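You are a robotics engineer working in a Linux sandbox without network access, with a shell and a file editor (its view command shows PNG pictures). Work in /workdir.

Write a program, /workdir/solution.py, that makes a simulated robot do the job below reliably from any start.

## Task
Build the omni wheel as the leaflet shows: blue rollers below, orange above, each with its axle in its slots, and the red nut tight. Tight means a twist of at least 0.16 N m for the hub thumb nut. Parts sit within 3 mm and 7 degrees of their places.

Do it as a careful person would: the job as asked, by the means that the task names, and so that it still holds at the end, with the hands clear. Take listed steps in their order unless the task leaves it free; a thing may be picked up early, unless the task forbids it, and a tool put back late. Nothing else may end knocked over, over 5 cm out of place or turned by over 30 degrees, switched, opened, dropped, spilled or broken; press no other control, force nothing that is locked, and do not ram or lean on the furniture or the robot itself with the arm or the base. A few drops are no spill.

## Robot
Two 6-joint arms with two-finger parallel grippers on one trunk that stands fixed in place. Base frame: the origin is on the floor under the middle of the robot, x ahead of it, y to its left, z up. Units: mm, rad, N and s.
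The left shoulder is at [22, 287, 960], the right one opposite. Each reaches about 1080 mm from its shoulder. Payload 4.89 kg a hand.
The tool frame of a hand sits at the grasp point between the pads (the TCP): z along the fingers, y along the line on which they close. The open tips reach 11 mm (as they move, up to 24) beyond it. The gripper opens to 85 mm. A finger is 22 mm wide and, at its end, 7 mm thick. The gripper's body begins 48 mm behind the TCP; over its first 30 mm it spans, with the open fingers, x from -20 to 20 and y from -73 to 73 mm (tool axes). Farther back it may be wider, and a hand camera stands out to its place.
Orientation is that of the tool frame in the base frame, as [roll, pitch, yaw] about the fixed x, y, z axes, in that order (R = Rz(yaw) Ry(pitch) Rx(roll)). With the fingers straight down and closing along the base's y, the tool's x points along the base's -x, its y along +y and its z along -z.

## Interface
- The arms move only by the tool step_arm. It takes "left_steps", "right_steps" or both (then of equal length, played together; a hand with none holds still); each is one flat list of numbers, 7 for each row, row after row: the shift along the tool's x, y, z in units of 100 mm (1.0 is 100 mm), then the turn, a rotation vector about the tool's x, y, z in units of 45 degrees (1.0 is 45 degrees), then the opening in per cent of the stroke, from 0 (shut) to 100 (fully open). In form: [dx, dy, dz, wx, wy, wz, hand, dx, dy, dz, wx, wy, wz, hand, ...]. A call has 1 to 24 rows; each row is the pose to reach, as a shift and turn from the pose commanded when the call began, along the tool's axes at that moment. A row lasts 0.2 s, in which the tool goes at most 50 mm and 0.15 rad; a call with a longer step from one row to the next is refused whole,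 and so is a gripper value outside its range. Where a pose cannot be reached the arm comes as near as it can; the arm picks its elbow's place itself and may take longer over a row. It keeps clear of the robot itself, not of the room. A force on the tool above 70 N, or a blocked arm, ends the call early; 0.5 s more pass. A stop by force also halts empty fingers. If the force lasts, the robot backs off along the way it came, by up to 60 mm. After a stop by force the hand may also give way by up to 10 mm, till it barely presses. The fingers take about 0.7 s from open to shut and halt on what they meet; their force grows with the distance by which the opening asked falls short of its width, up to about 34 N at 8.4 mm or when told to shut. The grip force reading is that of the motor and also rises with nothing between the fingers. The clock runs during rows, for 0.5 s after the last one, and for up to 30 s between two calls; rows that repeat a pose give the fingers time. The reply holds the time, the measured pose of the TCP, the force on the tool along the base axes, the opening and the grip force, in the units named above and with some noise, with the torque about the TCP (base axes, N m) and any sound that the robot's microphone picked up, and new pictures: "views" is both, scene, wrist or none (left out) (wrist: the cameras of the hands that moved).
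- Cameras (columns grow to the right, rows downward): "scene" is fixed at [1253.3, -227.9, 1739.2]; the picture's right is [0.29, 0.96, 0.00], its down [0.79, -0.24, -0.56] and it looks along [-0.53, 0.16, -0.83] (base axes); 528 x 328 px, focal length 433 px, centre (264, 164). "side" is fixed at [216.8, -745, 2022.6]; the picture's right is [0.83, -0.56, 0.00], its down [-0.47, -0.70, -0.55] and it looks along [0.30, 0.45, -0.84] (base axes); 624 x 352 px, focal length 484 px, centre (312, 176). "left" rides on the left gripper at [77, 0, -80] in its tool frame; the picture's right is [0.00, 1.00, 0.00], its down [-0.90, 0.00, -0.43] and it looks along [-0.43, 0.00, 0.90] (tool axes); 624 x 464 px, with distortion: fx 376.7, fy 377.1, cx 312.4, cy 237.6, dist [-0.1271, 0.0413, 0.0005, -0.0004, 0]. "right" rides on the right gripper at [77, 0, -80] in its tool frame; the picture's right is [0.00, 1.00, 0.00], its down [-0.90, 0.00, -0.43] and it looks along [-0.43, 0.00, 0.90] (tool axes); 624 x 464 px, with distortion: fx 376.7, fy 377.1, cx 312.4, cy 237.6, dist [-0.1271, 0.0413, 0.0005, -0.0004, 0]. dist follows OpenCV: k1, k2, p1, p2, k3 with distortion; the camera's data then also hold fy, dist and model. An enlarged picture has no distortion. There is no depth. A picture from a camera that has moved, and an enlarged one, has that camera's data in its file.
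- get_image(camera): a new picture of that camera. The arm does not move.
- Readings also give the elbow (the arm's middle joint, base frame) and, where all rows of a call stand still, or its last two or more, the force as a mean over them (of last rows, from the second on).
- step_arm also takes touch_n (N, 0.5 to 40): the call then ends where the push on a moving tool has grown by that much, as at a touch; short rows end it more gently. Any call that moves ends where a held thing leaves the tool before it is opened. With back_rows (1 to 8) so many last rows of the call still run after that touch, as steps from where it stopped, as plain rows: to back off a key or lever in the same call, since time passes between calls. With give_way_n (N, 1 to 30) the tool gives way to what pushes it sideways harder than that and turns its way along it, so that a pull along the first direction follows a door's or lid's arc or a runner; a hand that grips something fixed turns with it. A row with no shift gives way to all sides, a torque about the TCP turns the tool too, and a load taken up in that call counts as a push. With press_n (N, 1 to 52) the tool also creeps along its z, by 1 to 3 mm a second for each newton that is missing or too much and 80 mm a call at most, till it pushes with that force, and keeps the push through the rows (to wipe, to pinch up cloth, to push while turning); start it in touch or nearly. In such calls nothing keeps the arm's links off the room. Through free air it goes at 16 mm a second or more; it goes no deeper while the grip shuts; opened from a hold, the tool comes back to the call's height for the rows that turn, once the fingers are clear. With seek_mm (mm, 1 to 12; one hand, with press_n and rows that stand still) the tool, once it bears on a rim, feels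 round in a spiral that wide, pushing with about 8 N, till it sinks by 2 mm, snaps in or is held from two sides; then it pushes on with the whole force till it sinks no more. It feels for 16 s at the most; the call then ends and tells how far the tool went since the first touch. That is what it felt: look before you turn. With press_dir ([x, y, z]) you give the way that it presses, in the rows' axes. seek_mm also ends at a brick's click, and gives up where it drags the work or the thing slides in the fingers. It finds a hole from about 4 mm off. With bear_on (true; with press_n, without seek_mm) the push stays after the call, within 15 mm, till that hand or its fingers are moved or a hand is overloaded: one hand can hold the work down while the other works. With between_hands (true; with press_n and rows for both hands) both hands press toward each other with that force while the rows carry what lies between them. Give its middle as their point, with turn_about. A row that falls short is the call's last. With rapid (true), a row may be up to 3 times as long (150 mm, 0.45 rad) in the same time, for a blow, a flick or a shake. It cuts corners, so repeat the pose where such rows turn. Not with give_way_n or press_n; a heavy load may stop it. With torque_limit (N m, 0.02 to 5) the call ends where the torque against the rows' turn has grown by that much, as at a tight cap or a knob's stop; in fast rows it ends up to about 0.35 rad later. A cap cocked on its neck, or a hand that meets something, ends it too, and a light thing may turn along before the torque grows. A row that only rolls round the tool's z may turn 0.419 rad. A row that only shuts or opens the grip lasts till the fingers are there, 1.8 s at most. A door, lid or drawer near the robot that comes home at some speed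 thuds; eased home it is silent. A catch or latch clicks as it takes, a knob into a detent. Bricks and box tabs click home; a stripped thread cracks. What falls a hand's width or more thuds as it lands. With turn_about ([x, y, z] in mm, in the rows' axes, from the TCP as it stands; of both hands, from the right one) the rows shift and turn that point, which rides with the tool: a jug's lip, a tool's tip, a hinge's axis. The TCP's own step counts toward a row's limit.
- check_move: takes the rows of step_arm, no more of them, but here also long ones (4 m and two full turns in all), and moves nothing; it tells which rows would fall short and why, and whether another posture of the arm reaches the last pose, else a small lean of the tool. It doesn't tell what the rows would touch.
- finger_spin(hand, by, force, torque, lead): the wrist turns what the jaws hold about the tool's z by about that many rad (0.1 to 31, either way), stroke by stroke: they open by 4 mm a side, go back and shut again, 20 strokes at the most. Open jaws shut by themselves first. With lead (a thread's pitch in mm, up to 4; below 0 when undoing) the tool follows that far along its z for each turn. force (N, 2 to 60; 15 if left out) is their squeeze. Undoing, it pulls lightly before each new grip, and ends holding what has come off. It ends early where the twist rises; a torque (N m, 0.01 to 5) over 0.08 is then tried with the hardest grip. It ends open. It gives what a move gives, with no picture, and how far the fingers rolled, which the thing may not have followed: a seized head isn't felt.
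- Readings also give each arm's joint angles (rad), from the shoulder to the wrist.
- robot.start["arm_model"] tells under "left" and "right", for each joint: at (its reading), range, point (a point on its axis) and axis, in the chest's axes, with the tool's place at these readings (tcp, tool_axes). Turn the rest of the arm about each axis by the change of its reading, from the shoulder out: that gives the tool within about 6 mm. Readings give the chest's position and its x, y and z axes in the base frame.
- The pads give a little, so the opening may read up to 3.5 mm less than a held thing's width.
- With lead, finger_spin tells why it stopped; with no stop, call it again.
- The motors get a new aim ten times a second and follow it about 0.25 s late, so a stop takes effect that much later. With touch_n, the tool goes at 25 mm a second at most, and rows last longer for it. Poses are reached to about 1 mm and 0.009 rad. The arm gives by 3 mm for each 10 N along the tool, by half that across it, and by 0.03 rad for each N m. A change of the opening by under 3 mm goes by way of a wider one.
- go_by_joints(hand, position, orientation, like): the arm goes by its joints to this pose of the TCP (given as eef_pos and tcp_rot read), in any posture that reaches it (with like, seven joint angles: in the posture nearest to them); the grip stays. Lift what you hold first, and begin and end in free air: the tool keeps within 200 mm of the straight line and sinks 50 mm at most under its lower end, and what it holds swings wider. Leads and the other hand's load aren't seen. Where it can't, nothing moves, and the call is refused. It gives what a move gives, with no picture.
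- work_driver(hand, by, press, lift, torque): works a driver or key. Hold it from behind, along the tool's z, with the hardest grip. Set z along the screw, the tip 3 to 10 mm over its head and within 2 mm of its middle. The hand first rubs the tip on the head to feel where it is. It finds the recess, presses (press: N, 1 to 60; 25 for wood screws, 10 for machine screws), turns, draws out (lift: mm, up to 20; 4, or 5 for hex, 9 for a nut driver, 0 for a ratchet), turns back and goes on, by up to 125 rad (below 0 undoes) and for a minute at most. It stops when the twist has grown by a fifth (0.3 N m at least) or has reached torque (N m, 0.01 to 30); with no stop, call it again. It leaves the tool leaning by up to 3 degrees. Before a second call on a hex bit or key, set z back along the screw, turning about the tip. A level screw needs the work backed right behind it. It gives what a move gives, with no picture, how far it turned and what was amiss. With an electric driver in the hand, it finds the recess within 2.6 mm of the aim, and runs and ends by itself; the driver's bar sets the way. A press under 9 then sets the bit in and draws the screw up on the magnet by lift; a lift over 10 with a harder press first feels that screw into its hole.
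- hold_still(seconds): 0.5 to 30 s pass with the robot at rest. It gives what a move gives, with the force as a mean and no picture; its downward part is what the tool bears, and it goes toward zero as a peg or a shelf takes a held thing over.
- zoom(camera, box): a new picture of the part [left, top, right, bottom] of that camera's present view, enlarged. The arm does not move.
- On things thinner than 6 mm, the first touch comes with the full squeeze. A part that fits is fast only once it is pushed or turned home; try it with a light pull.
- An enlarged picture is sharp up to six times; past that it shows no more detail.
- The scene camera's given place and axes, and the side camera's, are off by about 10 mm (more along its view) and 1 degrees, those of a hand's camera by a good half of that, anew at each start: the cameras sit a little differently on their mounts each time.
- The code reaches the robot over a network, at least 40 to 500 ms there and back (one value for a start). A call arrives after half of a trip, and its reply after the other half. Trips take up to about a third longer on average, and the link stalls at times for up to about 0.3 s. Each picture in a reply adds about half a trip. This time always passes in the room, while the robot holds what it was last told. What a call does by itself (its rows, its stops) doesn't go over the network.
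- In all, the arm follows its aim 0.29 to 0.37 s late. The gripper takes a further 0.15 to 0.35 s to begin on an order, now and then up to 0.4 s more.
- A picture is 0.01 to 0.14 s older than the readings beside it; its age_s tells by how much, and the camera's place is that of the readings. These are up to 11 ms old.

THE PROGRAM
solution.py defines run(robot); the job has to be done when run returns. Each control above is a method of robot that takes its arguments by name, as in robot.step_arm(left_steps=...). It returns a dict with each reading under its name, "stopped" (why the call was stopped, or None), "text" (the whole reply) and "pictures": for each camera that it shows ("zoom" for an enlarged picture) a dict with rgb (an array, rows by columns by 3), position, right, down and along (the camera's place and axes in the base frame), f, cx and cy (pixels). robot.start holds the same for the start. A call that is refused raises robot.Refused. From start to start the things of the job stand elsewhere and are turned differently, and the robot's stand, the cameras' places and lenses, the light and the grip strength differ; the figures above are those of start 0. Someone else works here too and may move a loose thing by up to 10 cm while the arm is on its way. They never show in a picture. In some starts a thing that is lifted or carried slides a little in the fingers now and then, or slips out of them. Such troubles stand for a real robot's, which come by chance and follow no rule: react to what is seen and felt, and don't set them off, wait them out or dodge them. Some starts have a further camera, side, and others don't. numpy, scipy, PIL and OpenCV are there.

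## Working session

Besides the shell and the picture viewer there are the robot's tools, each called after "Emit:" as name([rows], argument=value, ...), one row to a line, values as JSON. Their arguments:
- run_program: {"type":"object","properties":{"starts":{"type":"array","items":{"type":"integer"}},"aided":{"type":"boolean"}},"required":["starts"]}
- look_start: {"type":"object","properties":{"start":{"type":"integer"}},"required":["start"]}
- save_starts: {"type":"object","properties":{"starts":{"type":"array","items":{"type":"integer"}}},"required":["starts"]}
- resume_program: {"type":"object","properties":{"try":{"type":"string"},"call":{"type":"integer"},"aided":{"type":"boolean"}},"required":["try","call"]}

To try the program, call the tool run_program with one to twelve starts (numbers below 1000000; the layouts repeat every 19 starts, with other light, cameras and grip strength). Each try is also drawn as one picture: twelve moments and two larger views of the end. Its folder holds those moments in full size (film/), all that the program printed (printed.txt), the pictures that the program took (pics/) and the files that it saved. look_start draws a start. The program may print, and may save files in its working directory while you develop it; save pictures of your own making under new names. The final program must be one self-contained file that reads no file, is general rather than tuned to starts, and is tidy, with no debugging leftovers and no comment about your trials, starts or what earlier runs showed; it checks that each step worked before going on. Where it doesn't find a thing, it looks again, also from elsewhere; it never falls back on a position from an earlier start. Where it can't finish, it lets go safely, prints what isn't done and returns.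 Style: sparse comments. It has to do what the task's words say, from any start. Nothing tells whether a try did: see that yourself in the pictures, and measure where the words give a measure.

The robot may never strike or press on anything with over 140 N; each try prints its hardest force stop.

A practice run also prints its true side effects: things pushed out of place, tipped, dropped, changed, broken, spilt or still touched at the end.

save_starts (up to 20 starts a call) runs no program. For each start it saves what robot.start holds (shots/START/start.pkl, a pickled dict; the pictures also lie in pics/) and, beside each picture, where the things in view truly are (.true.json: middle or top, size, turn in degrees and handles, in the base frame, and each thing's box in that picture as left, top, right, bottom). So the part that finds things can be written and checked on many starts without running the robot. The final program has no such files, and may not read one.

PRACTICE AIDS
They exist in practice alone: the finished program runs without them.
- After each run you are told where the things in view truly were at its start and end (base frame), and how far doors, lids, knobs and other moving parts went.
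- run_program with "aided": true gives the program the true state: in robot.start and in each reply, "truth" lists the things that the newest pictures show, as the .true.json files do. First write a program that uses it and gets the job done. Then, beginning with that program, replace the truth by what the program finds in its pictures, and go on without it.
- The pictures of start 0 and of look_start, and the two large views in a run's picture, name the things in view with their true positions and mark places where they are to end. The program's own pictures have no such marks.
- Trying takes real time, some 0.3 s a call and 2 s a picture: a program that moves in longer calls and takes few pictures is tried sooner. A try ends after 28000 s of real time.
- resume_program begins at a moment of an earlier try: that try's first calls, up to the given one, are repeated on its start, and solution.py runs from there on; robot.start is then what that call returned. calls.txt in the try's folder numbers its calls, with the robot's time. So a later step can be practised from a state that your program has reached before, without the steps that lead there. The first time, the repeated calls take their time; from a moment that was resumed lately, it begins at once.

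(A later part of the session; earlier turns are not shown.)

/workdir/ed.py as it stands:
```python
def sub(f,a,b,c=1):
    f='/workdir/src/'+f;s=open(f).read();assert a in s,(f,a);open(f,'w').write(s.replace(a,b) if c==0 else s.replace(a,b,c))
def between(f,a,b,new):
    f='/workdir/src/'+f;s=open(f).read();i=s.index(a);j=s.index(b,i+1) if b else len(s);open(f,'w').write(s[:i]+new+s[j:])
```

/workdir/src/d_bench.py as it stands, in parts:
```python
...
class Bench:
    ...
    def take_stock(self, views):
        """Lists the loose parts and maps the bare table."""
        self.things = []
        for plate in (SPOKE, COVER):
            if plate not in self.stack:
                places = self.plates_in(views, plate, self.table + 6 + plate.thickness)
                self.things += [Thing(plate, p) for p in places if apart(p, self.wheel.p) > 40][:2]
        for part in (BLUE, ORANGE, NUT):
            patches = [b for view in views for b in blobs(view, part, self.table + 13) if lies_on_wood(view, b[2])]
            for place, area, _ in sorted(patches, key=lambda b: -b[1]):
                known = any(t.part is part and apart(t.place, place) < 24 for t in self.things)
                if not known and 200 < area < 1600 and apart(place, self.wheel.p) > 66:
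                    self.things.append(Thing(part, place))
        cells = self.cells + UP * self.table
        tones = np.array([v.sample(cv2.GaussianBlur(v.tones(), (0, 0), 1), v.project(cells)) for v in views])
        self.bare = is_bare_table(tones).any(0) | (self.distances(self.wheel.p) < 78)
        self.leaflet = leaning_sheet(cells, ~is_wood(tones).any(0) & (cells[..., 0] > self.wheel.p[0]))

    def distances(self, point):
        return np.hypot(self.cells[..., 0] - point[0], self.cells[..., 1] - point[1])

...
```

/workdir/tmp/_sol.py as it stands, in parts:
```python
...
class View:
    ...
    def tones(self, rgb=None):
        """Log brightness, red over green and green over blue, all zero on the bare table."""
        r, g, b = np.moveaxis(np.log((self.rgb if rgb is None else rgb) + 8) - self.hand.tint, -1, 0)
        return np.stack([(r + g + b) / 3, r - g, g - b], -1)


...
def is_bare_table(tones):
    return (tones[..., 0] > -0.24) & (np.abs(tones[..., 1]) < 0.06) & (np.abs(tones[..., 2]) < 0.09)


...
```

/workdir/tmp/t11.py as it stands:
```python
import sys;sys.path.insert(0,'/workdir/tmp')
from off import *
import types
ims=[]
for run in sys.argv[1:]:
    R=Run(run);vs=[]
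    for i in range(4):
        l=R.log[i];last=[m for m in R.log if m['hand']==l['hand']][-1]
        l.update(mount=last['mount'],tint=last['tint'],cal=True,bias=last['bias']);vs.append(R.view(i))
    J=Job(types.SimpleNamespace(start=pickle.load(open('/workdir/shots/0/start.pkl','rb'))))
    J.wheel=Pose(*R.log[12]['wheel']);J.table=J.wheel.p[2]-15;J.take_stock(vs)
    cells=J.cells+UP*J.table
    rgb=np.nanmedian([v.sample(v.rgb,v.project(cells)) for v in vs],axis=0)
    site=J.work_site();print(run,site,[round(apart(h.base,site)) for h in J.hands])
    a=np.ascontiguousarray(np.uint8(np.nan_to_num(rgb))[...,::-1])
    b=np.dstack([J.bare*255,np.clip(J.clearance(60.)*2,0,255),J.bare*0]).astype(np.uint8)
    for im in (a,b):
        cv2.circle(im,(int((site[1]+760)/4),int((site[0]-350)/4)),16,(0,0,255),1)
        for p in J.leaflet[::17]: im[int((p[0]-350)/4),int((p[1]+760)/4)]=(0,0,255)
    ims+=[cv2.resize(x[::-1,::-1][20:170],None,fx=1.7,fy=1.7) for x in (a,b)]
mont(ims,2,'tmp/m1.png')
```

View /workdir/tmp/m1.png

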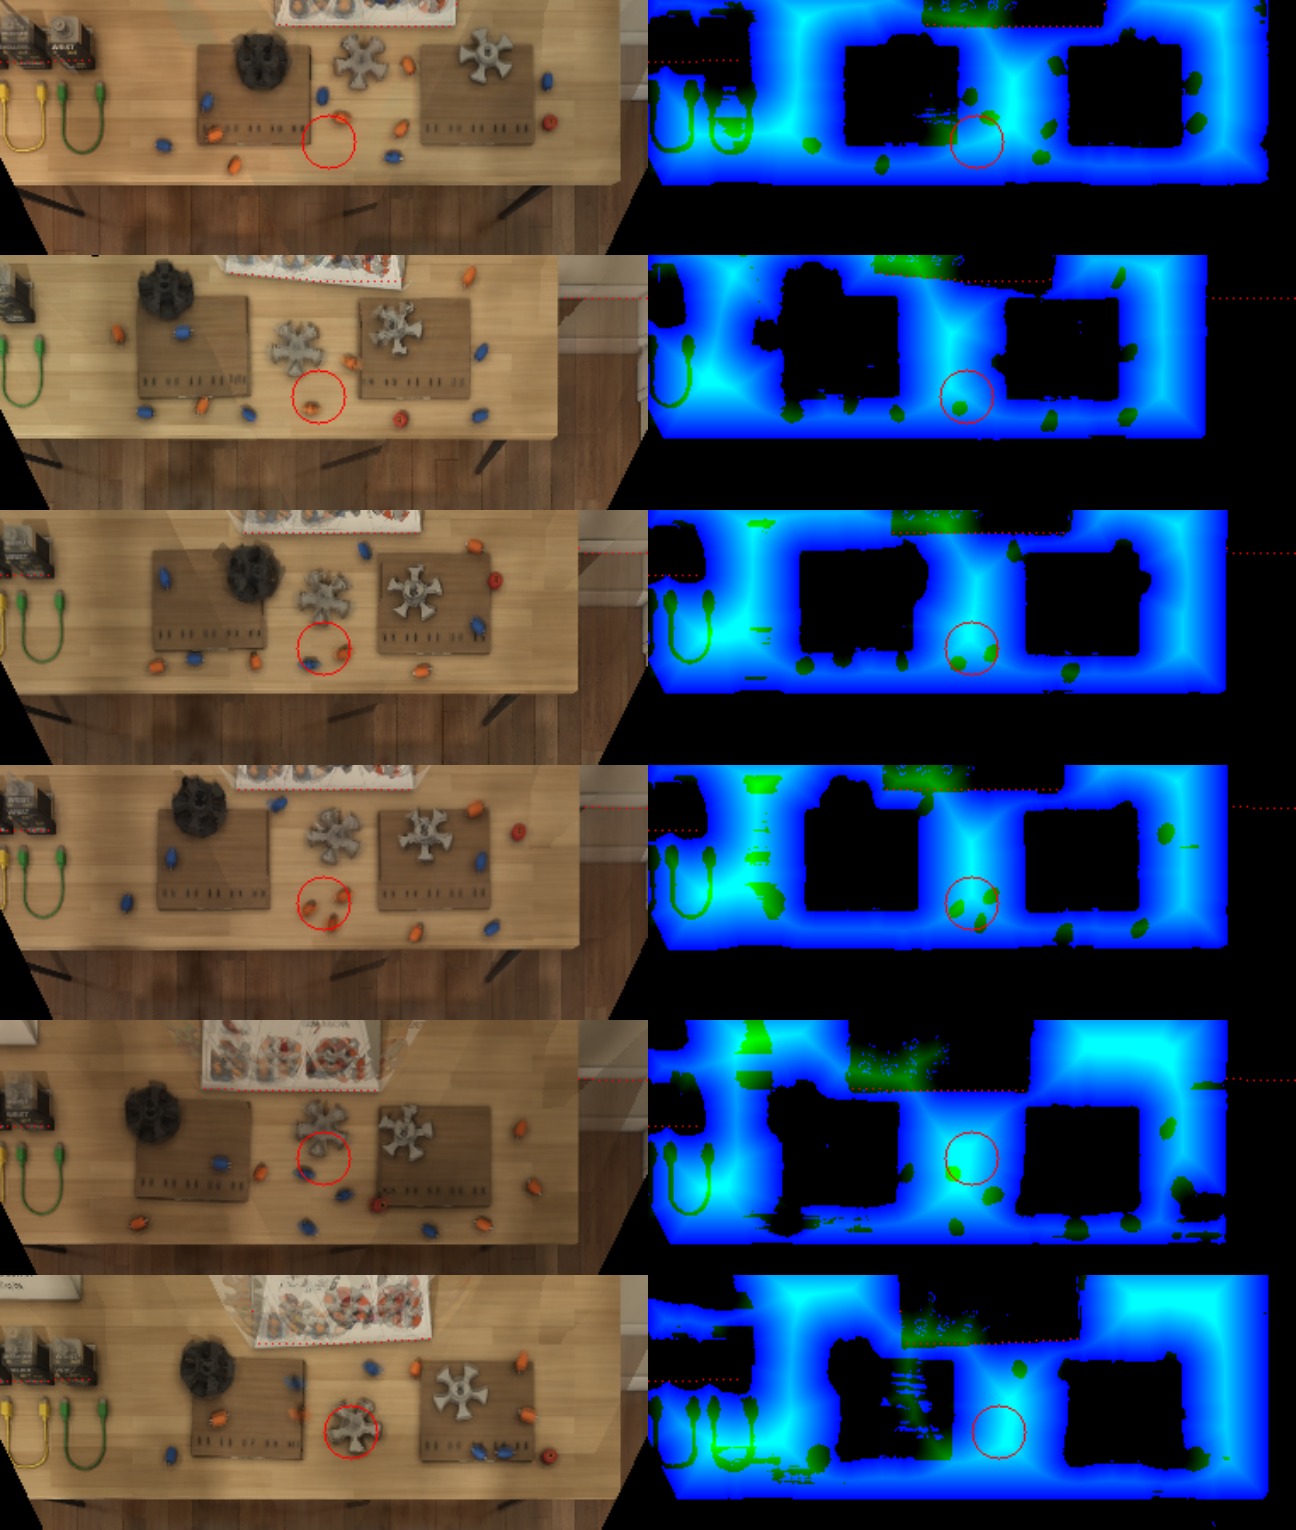

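```bash
cd /workdir && python3 - <<'E'
import sys;sys.path.insert(0,'/workdir')
from ed import *
sub('d_bench.py',"        self.bare = is_bare_table(tones).any(0) | (self.distances(self.wheel.p) < 78)\n",
"""        votes = is_bare_table(tones).sum(0) / np.maximum(np.isfinite(tones[..., 0]).sum(0), 1)
        bare = np.uint8((votes >= 0.5) | (self.distances(self.wheel.p) < 78))
        self.bare = cv2.morphologyEx(cv2.medianBlur(bare, 5), cv2.MORPH_OPEN, np.ones((5, 5), np.uint8)) > 0
""")
E
python3 tmp/t11.py 011_start7 011_start2 011_start10 011_start13 011_start15 010_start1 010_start8 2>/dev/null
```

```text
011_start7 [726.   -56.   740.59] [819, 759]
011_start2 [738.    12.   740.52] [791, 804]
011_start10 [746.     0.   741.61] [804, 804]
011_start13 [746.     0.   739.25] [804, 804]
011_start15 [746.     0.   740.91] [804, 804]
010_start1 [702.   -64.   740.57] [804, 734]
010_start8 [686.   -72.   741.09] [796, 716]
```

View /workdir/tmp/m1.png

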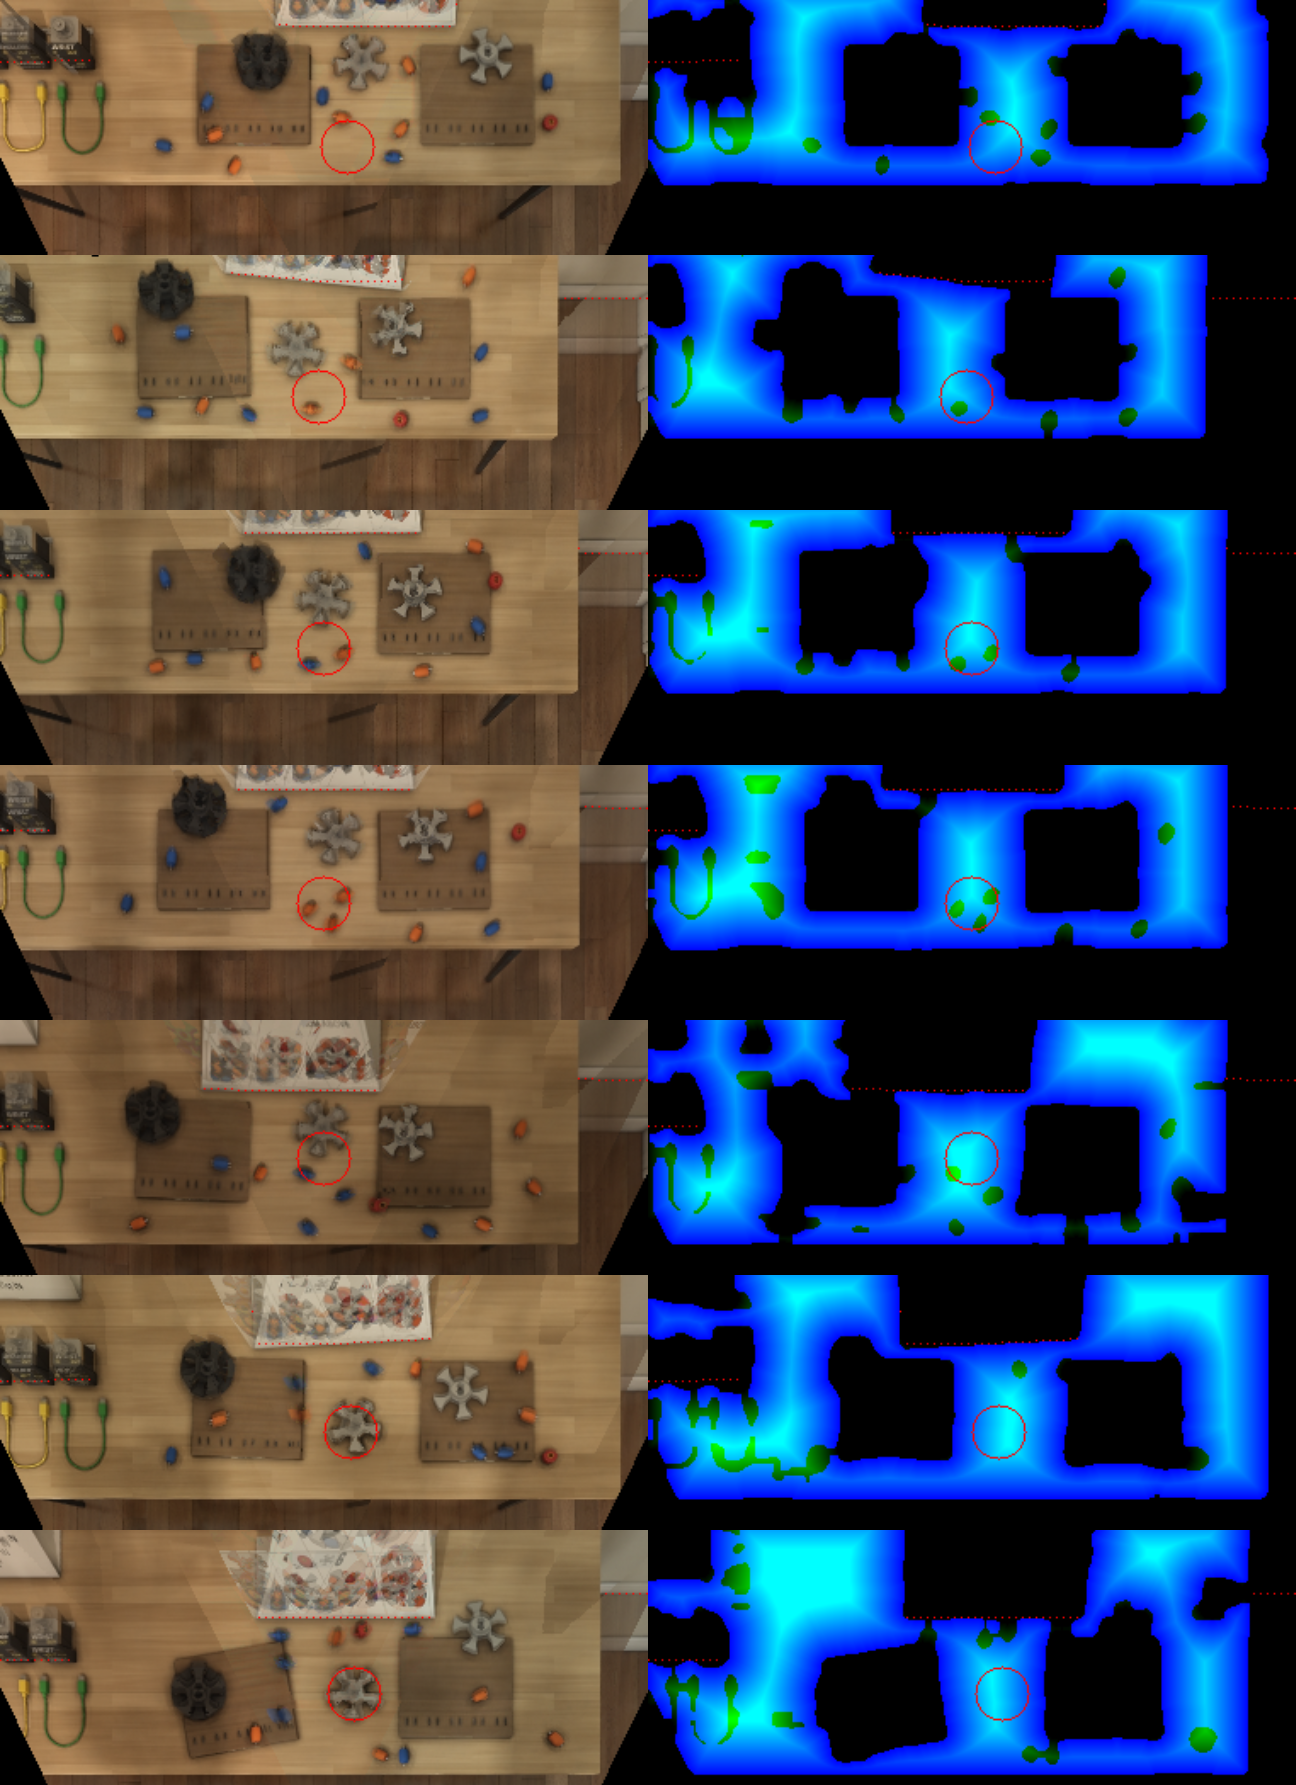

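```bash
cd /workdir && ls && wc -l src/*.py && cat mk.sh && cat src/a_head.py src/b_parts.py src/c_hand.py
```

```text
ed.py
explore1.py
explore2.py
explore3.py
lib0.py
lint.py
mk.sh
pics
runs
shots
show.py
solution.py
src
start0
tmp
  121 src/a_head.py
  113 src/b_parts.py
   78 src/b_view.py
  263 src/b_vision.py
  162 src/c_hand.py
  207 src/d_bench.py
  508 src/e_job.py
   68 src/x_debug.py
 1520 total
#!/bin/sh
cd /workdir; cat src/[a-w]_*.py $@ > solution.py && python3 -m pyflakes solution.py 2>/dev/null; python3 -c "import ast;ast.parse(open('/workdir/solution.py').read())"; wc -l solution.py
"""Builds the omni wheel: blue rollers, spoke plate, orange rollers, cover, nut.

Lengths are in mm and angles in rad, in the base frame unless a name says otherwise.
"""
from dataclasses import dataclass

import cv2
import numpy as np
from scipy.ndimage import gaussian_filter1d
from scipy.optimize import least_squares
from scipy.spatial.transform import Rotation

UP = np.array([0.0, 0.0, 1.0])
FIFTH = 2 * np.pi / 5

ARM_SPAN, ARM_SIDESTEP, WRIST_LINK, HAND_LENGTH = 805.0, 134.0, 100.0, 242.0
BENCH_HEIGHT = 740.0
CELL, SITE_RADIUS = 4.0, 100.0
NEAR_STATIONS = ((560, 290), (770, 290))
WIDE_STATIONS = ((520, 120), (740, 120), (780, 480), (540, 480))
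CALIBRATION_VIEWS = ((-1.3, 240, 0.3, 0), (0, 300, 0.445, 0.4), (0, 230, 0.2, 0), (1.3, 240, 0.3, 0))
STROKE = 5.2
TIGHT = 0.3  # N m; the job asks for 0.16
CAMERA_AT = np.array([77.0, 0.0, -80.4])
CAMERA_AXES = np.array([[0, 1, 0], [-0.9024, 0, -0.4309], [-0.4309, 0, 0.9024]]).T


class Trouble(Exception):
    """A step went wrong in a way that a new look and a new attempt may mend."""


class GiveUp(Exception):
    """The job cannot be finished."""


def unit(v):
    return v / np.linalg.norm(v, axis=-1, keepdims=True)


def turn(vector):
    return Rotation.from_rotvec(vector).as_matrix()


def swing(a, b, share=1.0):
    """The shortest turn from one direction to another, or a share of it."""
    normal = np.cross(a, b)
    size = np.linalg.norm(normal)
    return turn(normal / max(size, 1e-12) * np.arctan2(size, a @ b) * share)


def heading(angle):
    return np.array([np.cos(angle), np.sin(angle), 0.0])


def bearing(v):
    return np.arctan2(v[1], v[0])


def wrap(angle, period=2 * np.pi):
    return (angle + period / 2) % period - period / 2


def apart(a, b):
    """Distance on the table's plane."""
    return np.hypot(a[0] - b[0], a[1] - b[1])


def slant(axis):
    return np.arccos(min(1.0, abs(axis[2])))


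def pointing_down(yaw):
    """Tool axes with the fingers down and the camera looking along `yaw`."""
    return turn(UP * yaw) @ np.diag([-1.0, 1.0, -1.0])


def tip_reach(gap):
    """How far the finger tips stand beyond the TCP at this opening."""
    return np.sqrt(57.5 ** 2 - (gap / 2 - 5.5) ** 2) - 33.0


@dataclass(eq=False)
class Pose:
    p: np.ndarray
    R: np.ndarray

    def __matmul__(self, other):
        return Pose(self.p + self.R @ other.p, self.R @ other.R)

    def inverse(self):
        return Pose(-self.R.T @ self.p, self.R.T)

    def apply(self, points):
        return points @ self.R.T + self.p

    def shifted(self, shift):
        return Pose(self.p + shift, self.R)

    def backed(self, distance):
        return self.shifted(-distance * self.axis)

    def at_height(self, z):
        return Pose(np.array([self.p[0], self.p[1], z]), self.R)

    def turned(self, vector, about):
        R = turn(vector)
        return Pose(about + R @ (self.p - about), R @ self.R)

    def nudged(self, six):
        """Shifted and turned along its own axes."""
        return self @ Pose(six[:3], turn(six[3:]))

    @property
    def axis(self):
        return self.R[:, 2]

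    @property
    def yaw(self):
        return bearing(self.R[:, 0])


def star(wall, slots):
    """Outline of a plate's top face; its x axis runs through a roller pocket."""
    slot = [(50.15, wall), (50.15, 23.2), (54.85, 23.2), (54.85, wall)] if slots else []
    half = [(26.05, 11.45), (40.05, wall), *slot, (58.25, wall), (57.05, 25.5)]
    pocket = np.array([(u, -v, 0) for u, v in half[::-1]] + [(u, v, 0) for u, v in half])
    return np.concatenate([pocket @ turn(UP * k * FIFTH).T for k in range(5)])


def ring(radius, count, z=0.0):
    return np.array([radius * heading(a) + UP * z for a in np.arange(count) * 2 * np.pi / count])


class Plate:
    """A five-armed plate. Its pose is that of the middle of its top face."""

    def __init__(self, name, thickness, wall, slots, boss_radius=0.0, boss_height=0.0, black=False):
        self.name, self.thickness, self.black = name, thickness, black
        self.boss_radius, self.boss_height = boss_radius, boss_height
        self.width, self.grip_height = (2 * boss_radius, 1.5) if boss_radius else (STUD_WIDTH, POST_TOP + 2)
        self.span, self.rest = 63.0, thickness
        self.hull = np.r_[ring(self.span, 30), ring(self.span, 30, -thickness)]
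        self.outline = star(wall, slots)
        loops = [self.outline]
        if boss_radius:
            loops += [ring(boss_radius, 36, boss_height), ring(10.3, 5, boss_height)[::-1]]
        points, normals = [], []
        for loop in loops:
            for a, b in zip(loop, np.roll(loop, -1, 0)):
                length = np.linalg.norm(b - a)
                spots = np.linspace(1.0, length - 1.0, int(length / 1.6)) if length > 3.3 else [length / 2]
                points += [a + unit(b - a) * s for s in spots]
                normals += [np.cross(unit(b - a), UP)] * len(spots)
        self.points, self.normals = np.array(points), np.array(normals)
        self.face = np.concatenate([ring(r, 5) @ turn(UP * FIFTH / 2).T for r in (32, 38, 44, 50, 55)])

    def shows(self, tones):
        bright, tint = tones[..., 0], tones[..., 1] + tones[..., 2]
        return (tint < -0.17) & (tint > -0.62) & ((bright < -0.65) if self.black else (bright > -0.65))


class Round:
    """A coloured body of revolution about the z axis of its pose, given by half its convex profile."""

    def __init__(self, name, width, profile, bore, hue, colour):
        self.name, self.width, self.bore, self.hue, self.shows = name, width, bore, np.array(hue), colour
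        self.half, self.grip_height = profile[-1][1], -3.0
        self.span, self.rest = 18.0, min(width / 2, self.half)
        self.hull = np.concatenate([ring(width / 2 + 1, 12, z) for z in (-self.half - 0.5, self.half + 0.5)])
        self.profile = np.array([(r, -z) for r, z in profile[:0:-1]] + profile, float)
        along = unit(np.diff(self.profile, axis=0))
        self.facets = np.c_[along[:, 1], -along[:, 0]]

    def edges(self, eye):
        """The edges that an eye at this place in the part's axes sees, as rows of point, normal and kind.

        The normals are square to the line of sight and lead out of the coloured surface.
        """
        rows = []

        def add(points, tangents, outward, kind):
            normals = unit(np.cross(tangents, points - eye))
            normals *= np.sign((normals * outward).sum(-1, keepdims=True))
            rows.append(np.c_[points, normals, np.full(len(points), kind)])

        def limbs(a, b, cosine, sign, kind):
            for side in (-1, 1):
                radial = heading(bearing(eye) + side * np.arccos(cosine))
                shares = np.arange(0.5, np.linalg.norm(b - a) / 1.3)[:, None] * 1.3 / np.linalg.norm(b - a)
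                first, last = (r * radial + z * UP for r, z in (a, b))
                add(first + shares * (last - first), last - first, sign * (radial + 0.1 * first), kind)

        around, aside = ring(1.0, 48), np.hypot(eye[0], eye[1]) + 1e-6
        limits = (self.facets * (self.profile[:-1] - [0, eye[2]])).sum(1)
        facing = np.outer(self.facets[:, 0], around @ eye) > limits[:, None]
        for k, (r, z) in enumerate(self.profile[1:-1]):
            for chosen, kind in ((facing[k] != facing[k + 1], RIM), (facing[k] & facing[k + 1] & (r == CREASE_RADIUS), CREASE)):
                add(r * around[chosen] + z * UP, np.cross(UP, around[chosen]), r * around[chosen] + z * UP, kind)
            if abs(limits[k + 1]) < self.facets[k + 1, 0] * aside:
                limbs(self.profile[k + 1], self.profile[k + 2], limits[k + 1] / (self.facets[k + 1, 0] * aside), 1, RIM)
        end = np.sign(eye[2]) * self.half
        if abs(eye[2]) - self.half > 0.35 * aside:
            near = around if self is NUT else around[::2][around[::2] @ eye > 0]
            add(self.bore * near + end * UP, np.cross(UP, near), -near, BORE)
        return np.concatenate(rows)


def is_blue(tones):
    return tones[..., 1] + tones[..., 2] < -0.8


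def is_orange(tones):
    a, b = tones[..., 1], tones[..., 2]
    return (a > 0.22) & (b > 0.1) & (a - b < 0.45) & (a + b > 0.45)


def is_red(tones):
    return (tones[..., 1] - tones[..., 2] > 0.5) & (tones[..., 1] > 0.35)


SEAT_RADIUS, SEAT_DEPTH = 52.5, 3.0
POST_TOP, STUD_TOP, NUT_START, STUD_WIDTH = 43.0, 56.5, 59.5, 8.0
RIM, CREASE, BORE = range(3)
CREASE_RADIUS = 8.98
BARREL = [(11.0, 0), (10.95, 3.9), (10.55, 7.75), (9.87, 11.6), (CREASE_RADIUS, 15.25), (4.2, 16.52), (0, 16.52)]
HUB = Plate("hub plate", 15.0, 17.15, True)
SPOKE = Plate("spoke plate", 23.8, 17.15, True, 15.0, 9.2, black=True)
COVER = Plate("cover plate", 9.7, 18.25, False, 22.0, 10.0)
BLUE = Round("blue roller", 22.0, BARREL, 2.0, (-0.6, -0.8), is_blue)
ORANGE = Round("orange roller", 22.0, BARREL, 2.0, (0.85, 0.53), is_orange)
NUT = Round("thumb nut", 32.0, [(15.5, 0), (15.5, 8.0), (0, 8.0)], 5.91, (0.75, -0.66), is_red)
ROLLERS = (BLUE, ORANGE)


class Hand:
    """One arm with its gripper and camera."""

    def __init__(self, robot, name):
        self.robot, self.name = robot, name
        self.reply = robot.start
        self.lens = robot.start["pictures"][name]
        model = robot.start["arm_model"][name]
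        self.base = np.add(robot.start["chest position"], model["point"][0])
        self.side = np.sign(self.base[1])
        self.mount, self.bias = np.zeros(6), np.zeros(3)
        self.calibrated = False
        self.offsets = []
        self.tint = np.zeros(3)
        self.opening = 85.0
        self.load, self.held = None, None

    def read(self, what):
        return np.array(self.reply[f"{self.name}_{what}"], float)

    @property
    def gap(self):
        return float(self.read("finger_gap"))

    @property
    def pose(self):
        """The tool's pose, in the same terms as the places that its camera reports."""
        offset = self.bias + (np.median(self.offsets, axis=0) if self.offsets else 0.0)
        return Pose(self.read("eef_pos") + offset, Rotation.from_euler("xyz", self.read("tcp_rot")).as_matrix())

    @property
    def touched(self):
        return "as much as was asked" in (self.reply["stopped"] or "")

    @property
    def holds(self):
        return self.load is not None and self.gap > self.load.width - 5

    def check_load(self, stopped):
        if not self.holds or stopped and not self.touched:
            raise Trouble(f"trouble with the {self.load.name}: {stopped or 'it left the fingers'}")

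    def toward(self, point):
        return bearing(point - self.base)

    def reaches(self, pose):
        wrist = pose.p - HAND_LENGTH * pose.axis - self.base
        radius = np.hypot(wrist[0], wrist[1])
        if radius < 250:
            return False
        ahead = heading(bearing(wrist) + self.side * np.arcsin(ARM_SIDESTEP / radius))
        across = np.cross(UP, ahead)
        end = wrist - WRIST_LINK * unit(np.cross(pose.axis, across))
        return np.hypot(end @ ahead, end[2]) <= ARM_SPAN

    def leaned(self, pose, about, rise=0.0, most=0.6):
        """The pose leant towards the shoulder, about a point, as little as the reach needs."""
        hinge = heading(self.toward(about) - np.pi / 2)
        for lean in np.arange(0.0, most, 0.02):
            tried = pose.turned(hinge * lean, about)
            if self.reaches(tried) and self.reaches(tried.shifted(UP * rise)):
                return tried
        return None

    def within_reach(self, pose):
        """The pose, drawn in towards the shoulder if it lies too far out."""
        for _ in range(100):
            if self.reaches(pose):
                break
            pose = pose.shifted(-5 * heading(self.toward(pose.p)))
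        return pose

    def send(self, rows, **options):
        """Plays rows of (shift, turn) along the tool's axes; returns why it stopped early, if it did."""
        percent = float(np.clip((self.opening + 0.6) / 0.872, 0, 100)) if self.opening > 0 else 0.0
        if self.opening >= 85:
            percent = 100.0
        steps = [float(v) for row in rows for v in (*row[:3] / 100, *row[3:] / (np.pi / 4), percent)]
        try:
            self.reply = self.robot.step_arm(**{self.name + "_steps": steps}, **options)
        except self.robot.Refused as refusal:
            raise Trouble(f"a move was refused: {refusal}")
        return self.reply["stopped"]

    def move(self, *stops, step=45.0, **options):
        """Goes through the poses on straight lines; returns why it stopped early, if it did."""
        path = [self.pose]
        for stop in stops:
            start = path[-1]
            # The wrist cannot roll past the direction that points back at the shoulder.
            rolls = [wrap(s.yaw - self.toward(s.p) - np.pi) for s in (start, stop)]
            roll = UP * (rolls[1] - rolls[0] + self.toward(stop.p) - self.toward(start.p))
            tilt = Rotation.from_matrix(stop.R @ (turn(roll) @ start.R).T).as_rotvec()
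            angle = np.linalg.norm(roll) + np.linalg.norm(tilt)
            count = int(max(np.linalg.norm(stop.p - start.p) / step, angle / 0.135)) + 1
            for f in np.arange(1, count + 1) / count:
                path.append(Pose(start.p + f * (stop.p - start.p), turn(f * tilt) @ turn(f * roll) @ start.R))
        if "touch_n" not in options:
            path.append(path[-1])
        while len(path) > 1:
            origin, rows = path[0].inverse(), []
            for pose in path[1:25]:
                local = origin @ pose
                rotation = Rotation.from_matrix(local.R).as_rotvec()
                if np.linalg.norm(rotation) > 3.0:
                    break
                rows.append(np.r_[local.p, rotation])
            stopped = self.send(rows, **options)
            if stopped:
                return stopped
            path = path[len(rows):]
        return None

    def settle(self, goal, tolerance):
        """Goes to a pose near by and corrects what is left across the way down."""
        for _ in range(4):
            stopped = self.move(goal, step=15.0)
            if stopped:
                raise Trouble(f"the {self.name} arm stopped: {stopped}")
            if apart(self.pose.p, goal.p) < tolerance:
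                break

    def grip(self, opening):
        self.opening = opening
        self.send([np.zeros(6)] * 2)

    def shut_on(self, part):
        self.grip(0)
        if not part.width - 4.5 < self.gap < part.width + 2.5:
            raise Trouble(f"the fingers shut to {self.gap:.0f} mm on the {part.name}")

    def roll(self, angle, **options):
        """Turns about the tool's z, clockwise as seen from above."""
        angles = np.linspace(0, angle, int(abs(angle) / 0.405) + 2)[1:]
        return self.send([np.r_[np.zeros(5), a] for a in (*angles, angle)], **options)

    def viewpoint(self, target, distance, yaw, aim=0.3, pitch=0.0):
        """A reachable pose that shows the target `aim` off the tool's axis."""
        R = pointing_down(yaw) @ turn([0, -pitch, 0])
        sight = R @ np.array([-np.sin(aim), 0, np.cos(aim)])
        pose = Pose(target - distance * sight - R @ CAMERA_AT, R)
        return self.leaned(pose, target, most=0.9) or self.within_reach(pose)

    def look(self, centre=None, radius=0.0):
        """A picture of the whole view, or enlarged round a ball of that radius."""
        height, width = self.lens["rgb"].shape[:2]
        box = np.array([0.0, 0.0, width, height])
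        if centre is not None:
            camera = (self.pose @ Pose(CAMERA_AT, CAMERA_AXES)).nudged(self.mount)
            q = camera.inverse().apply(centre)
            xy = q[:2] / max(q[2], 30.0)
            xy *= 1 + self.lens["dist"][0] * min(xy @ xy, 1.0)
            share = np.clip(2.1 * radius * self.lens["f"] / max(q[2], 30.0) / height, 1 / 6, 1)
            half = box[2:] * share / 2
            middle = np.clip(xy * self.lens["f"] + (self.lens["cx"], self.lens["cy"]), half, box[2:] - half)
            box = np.r_[middle - half, middle + half]
        picture = self.robot.zoom(camera=self.name, box=[int(round(v)) for v in box])["pictures"]["zoom"]
        view = View(picture, self, self.gap + 2.3 * (self.opening == 0))
        self.offsets.append(view.tool.p - self.bias - self.read("eef_pos"))
        return view
```

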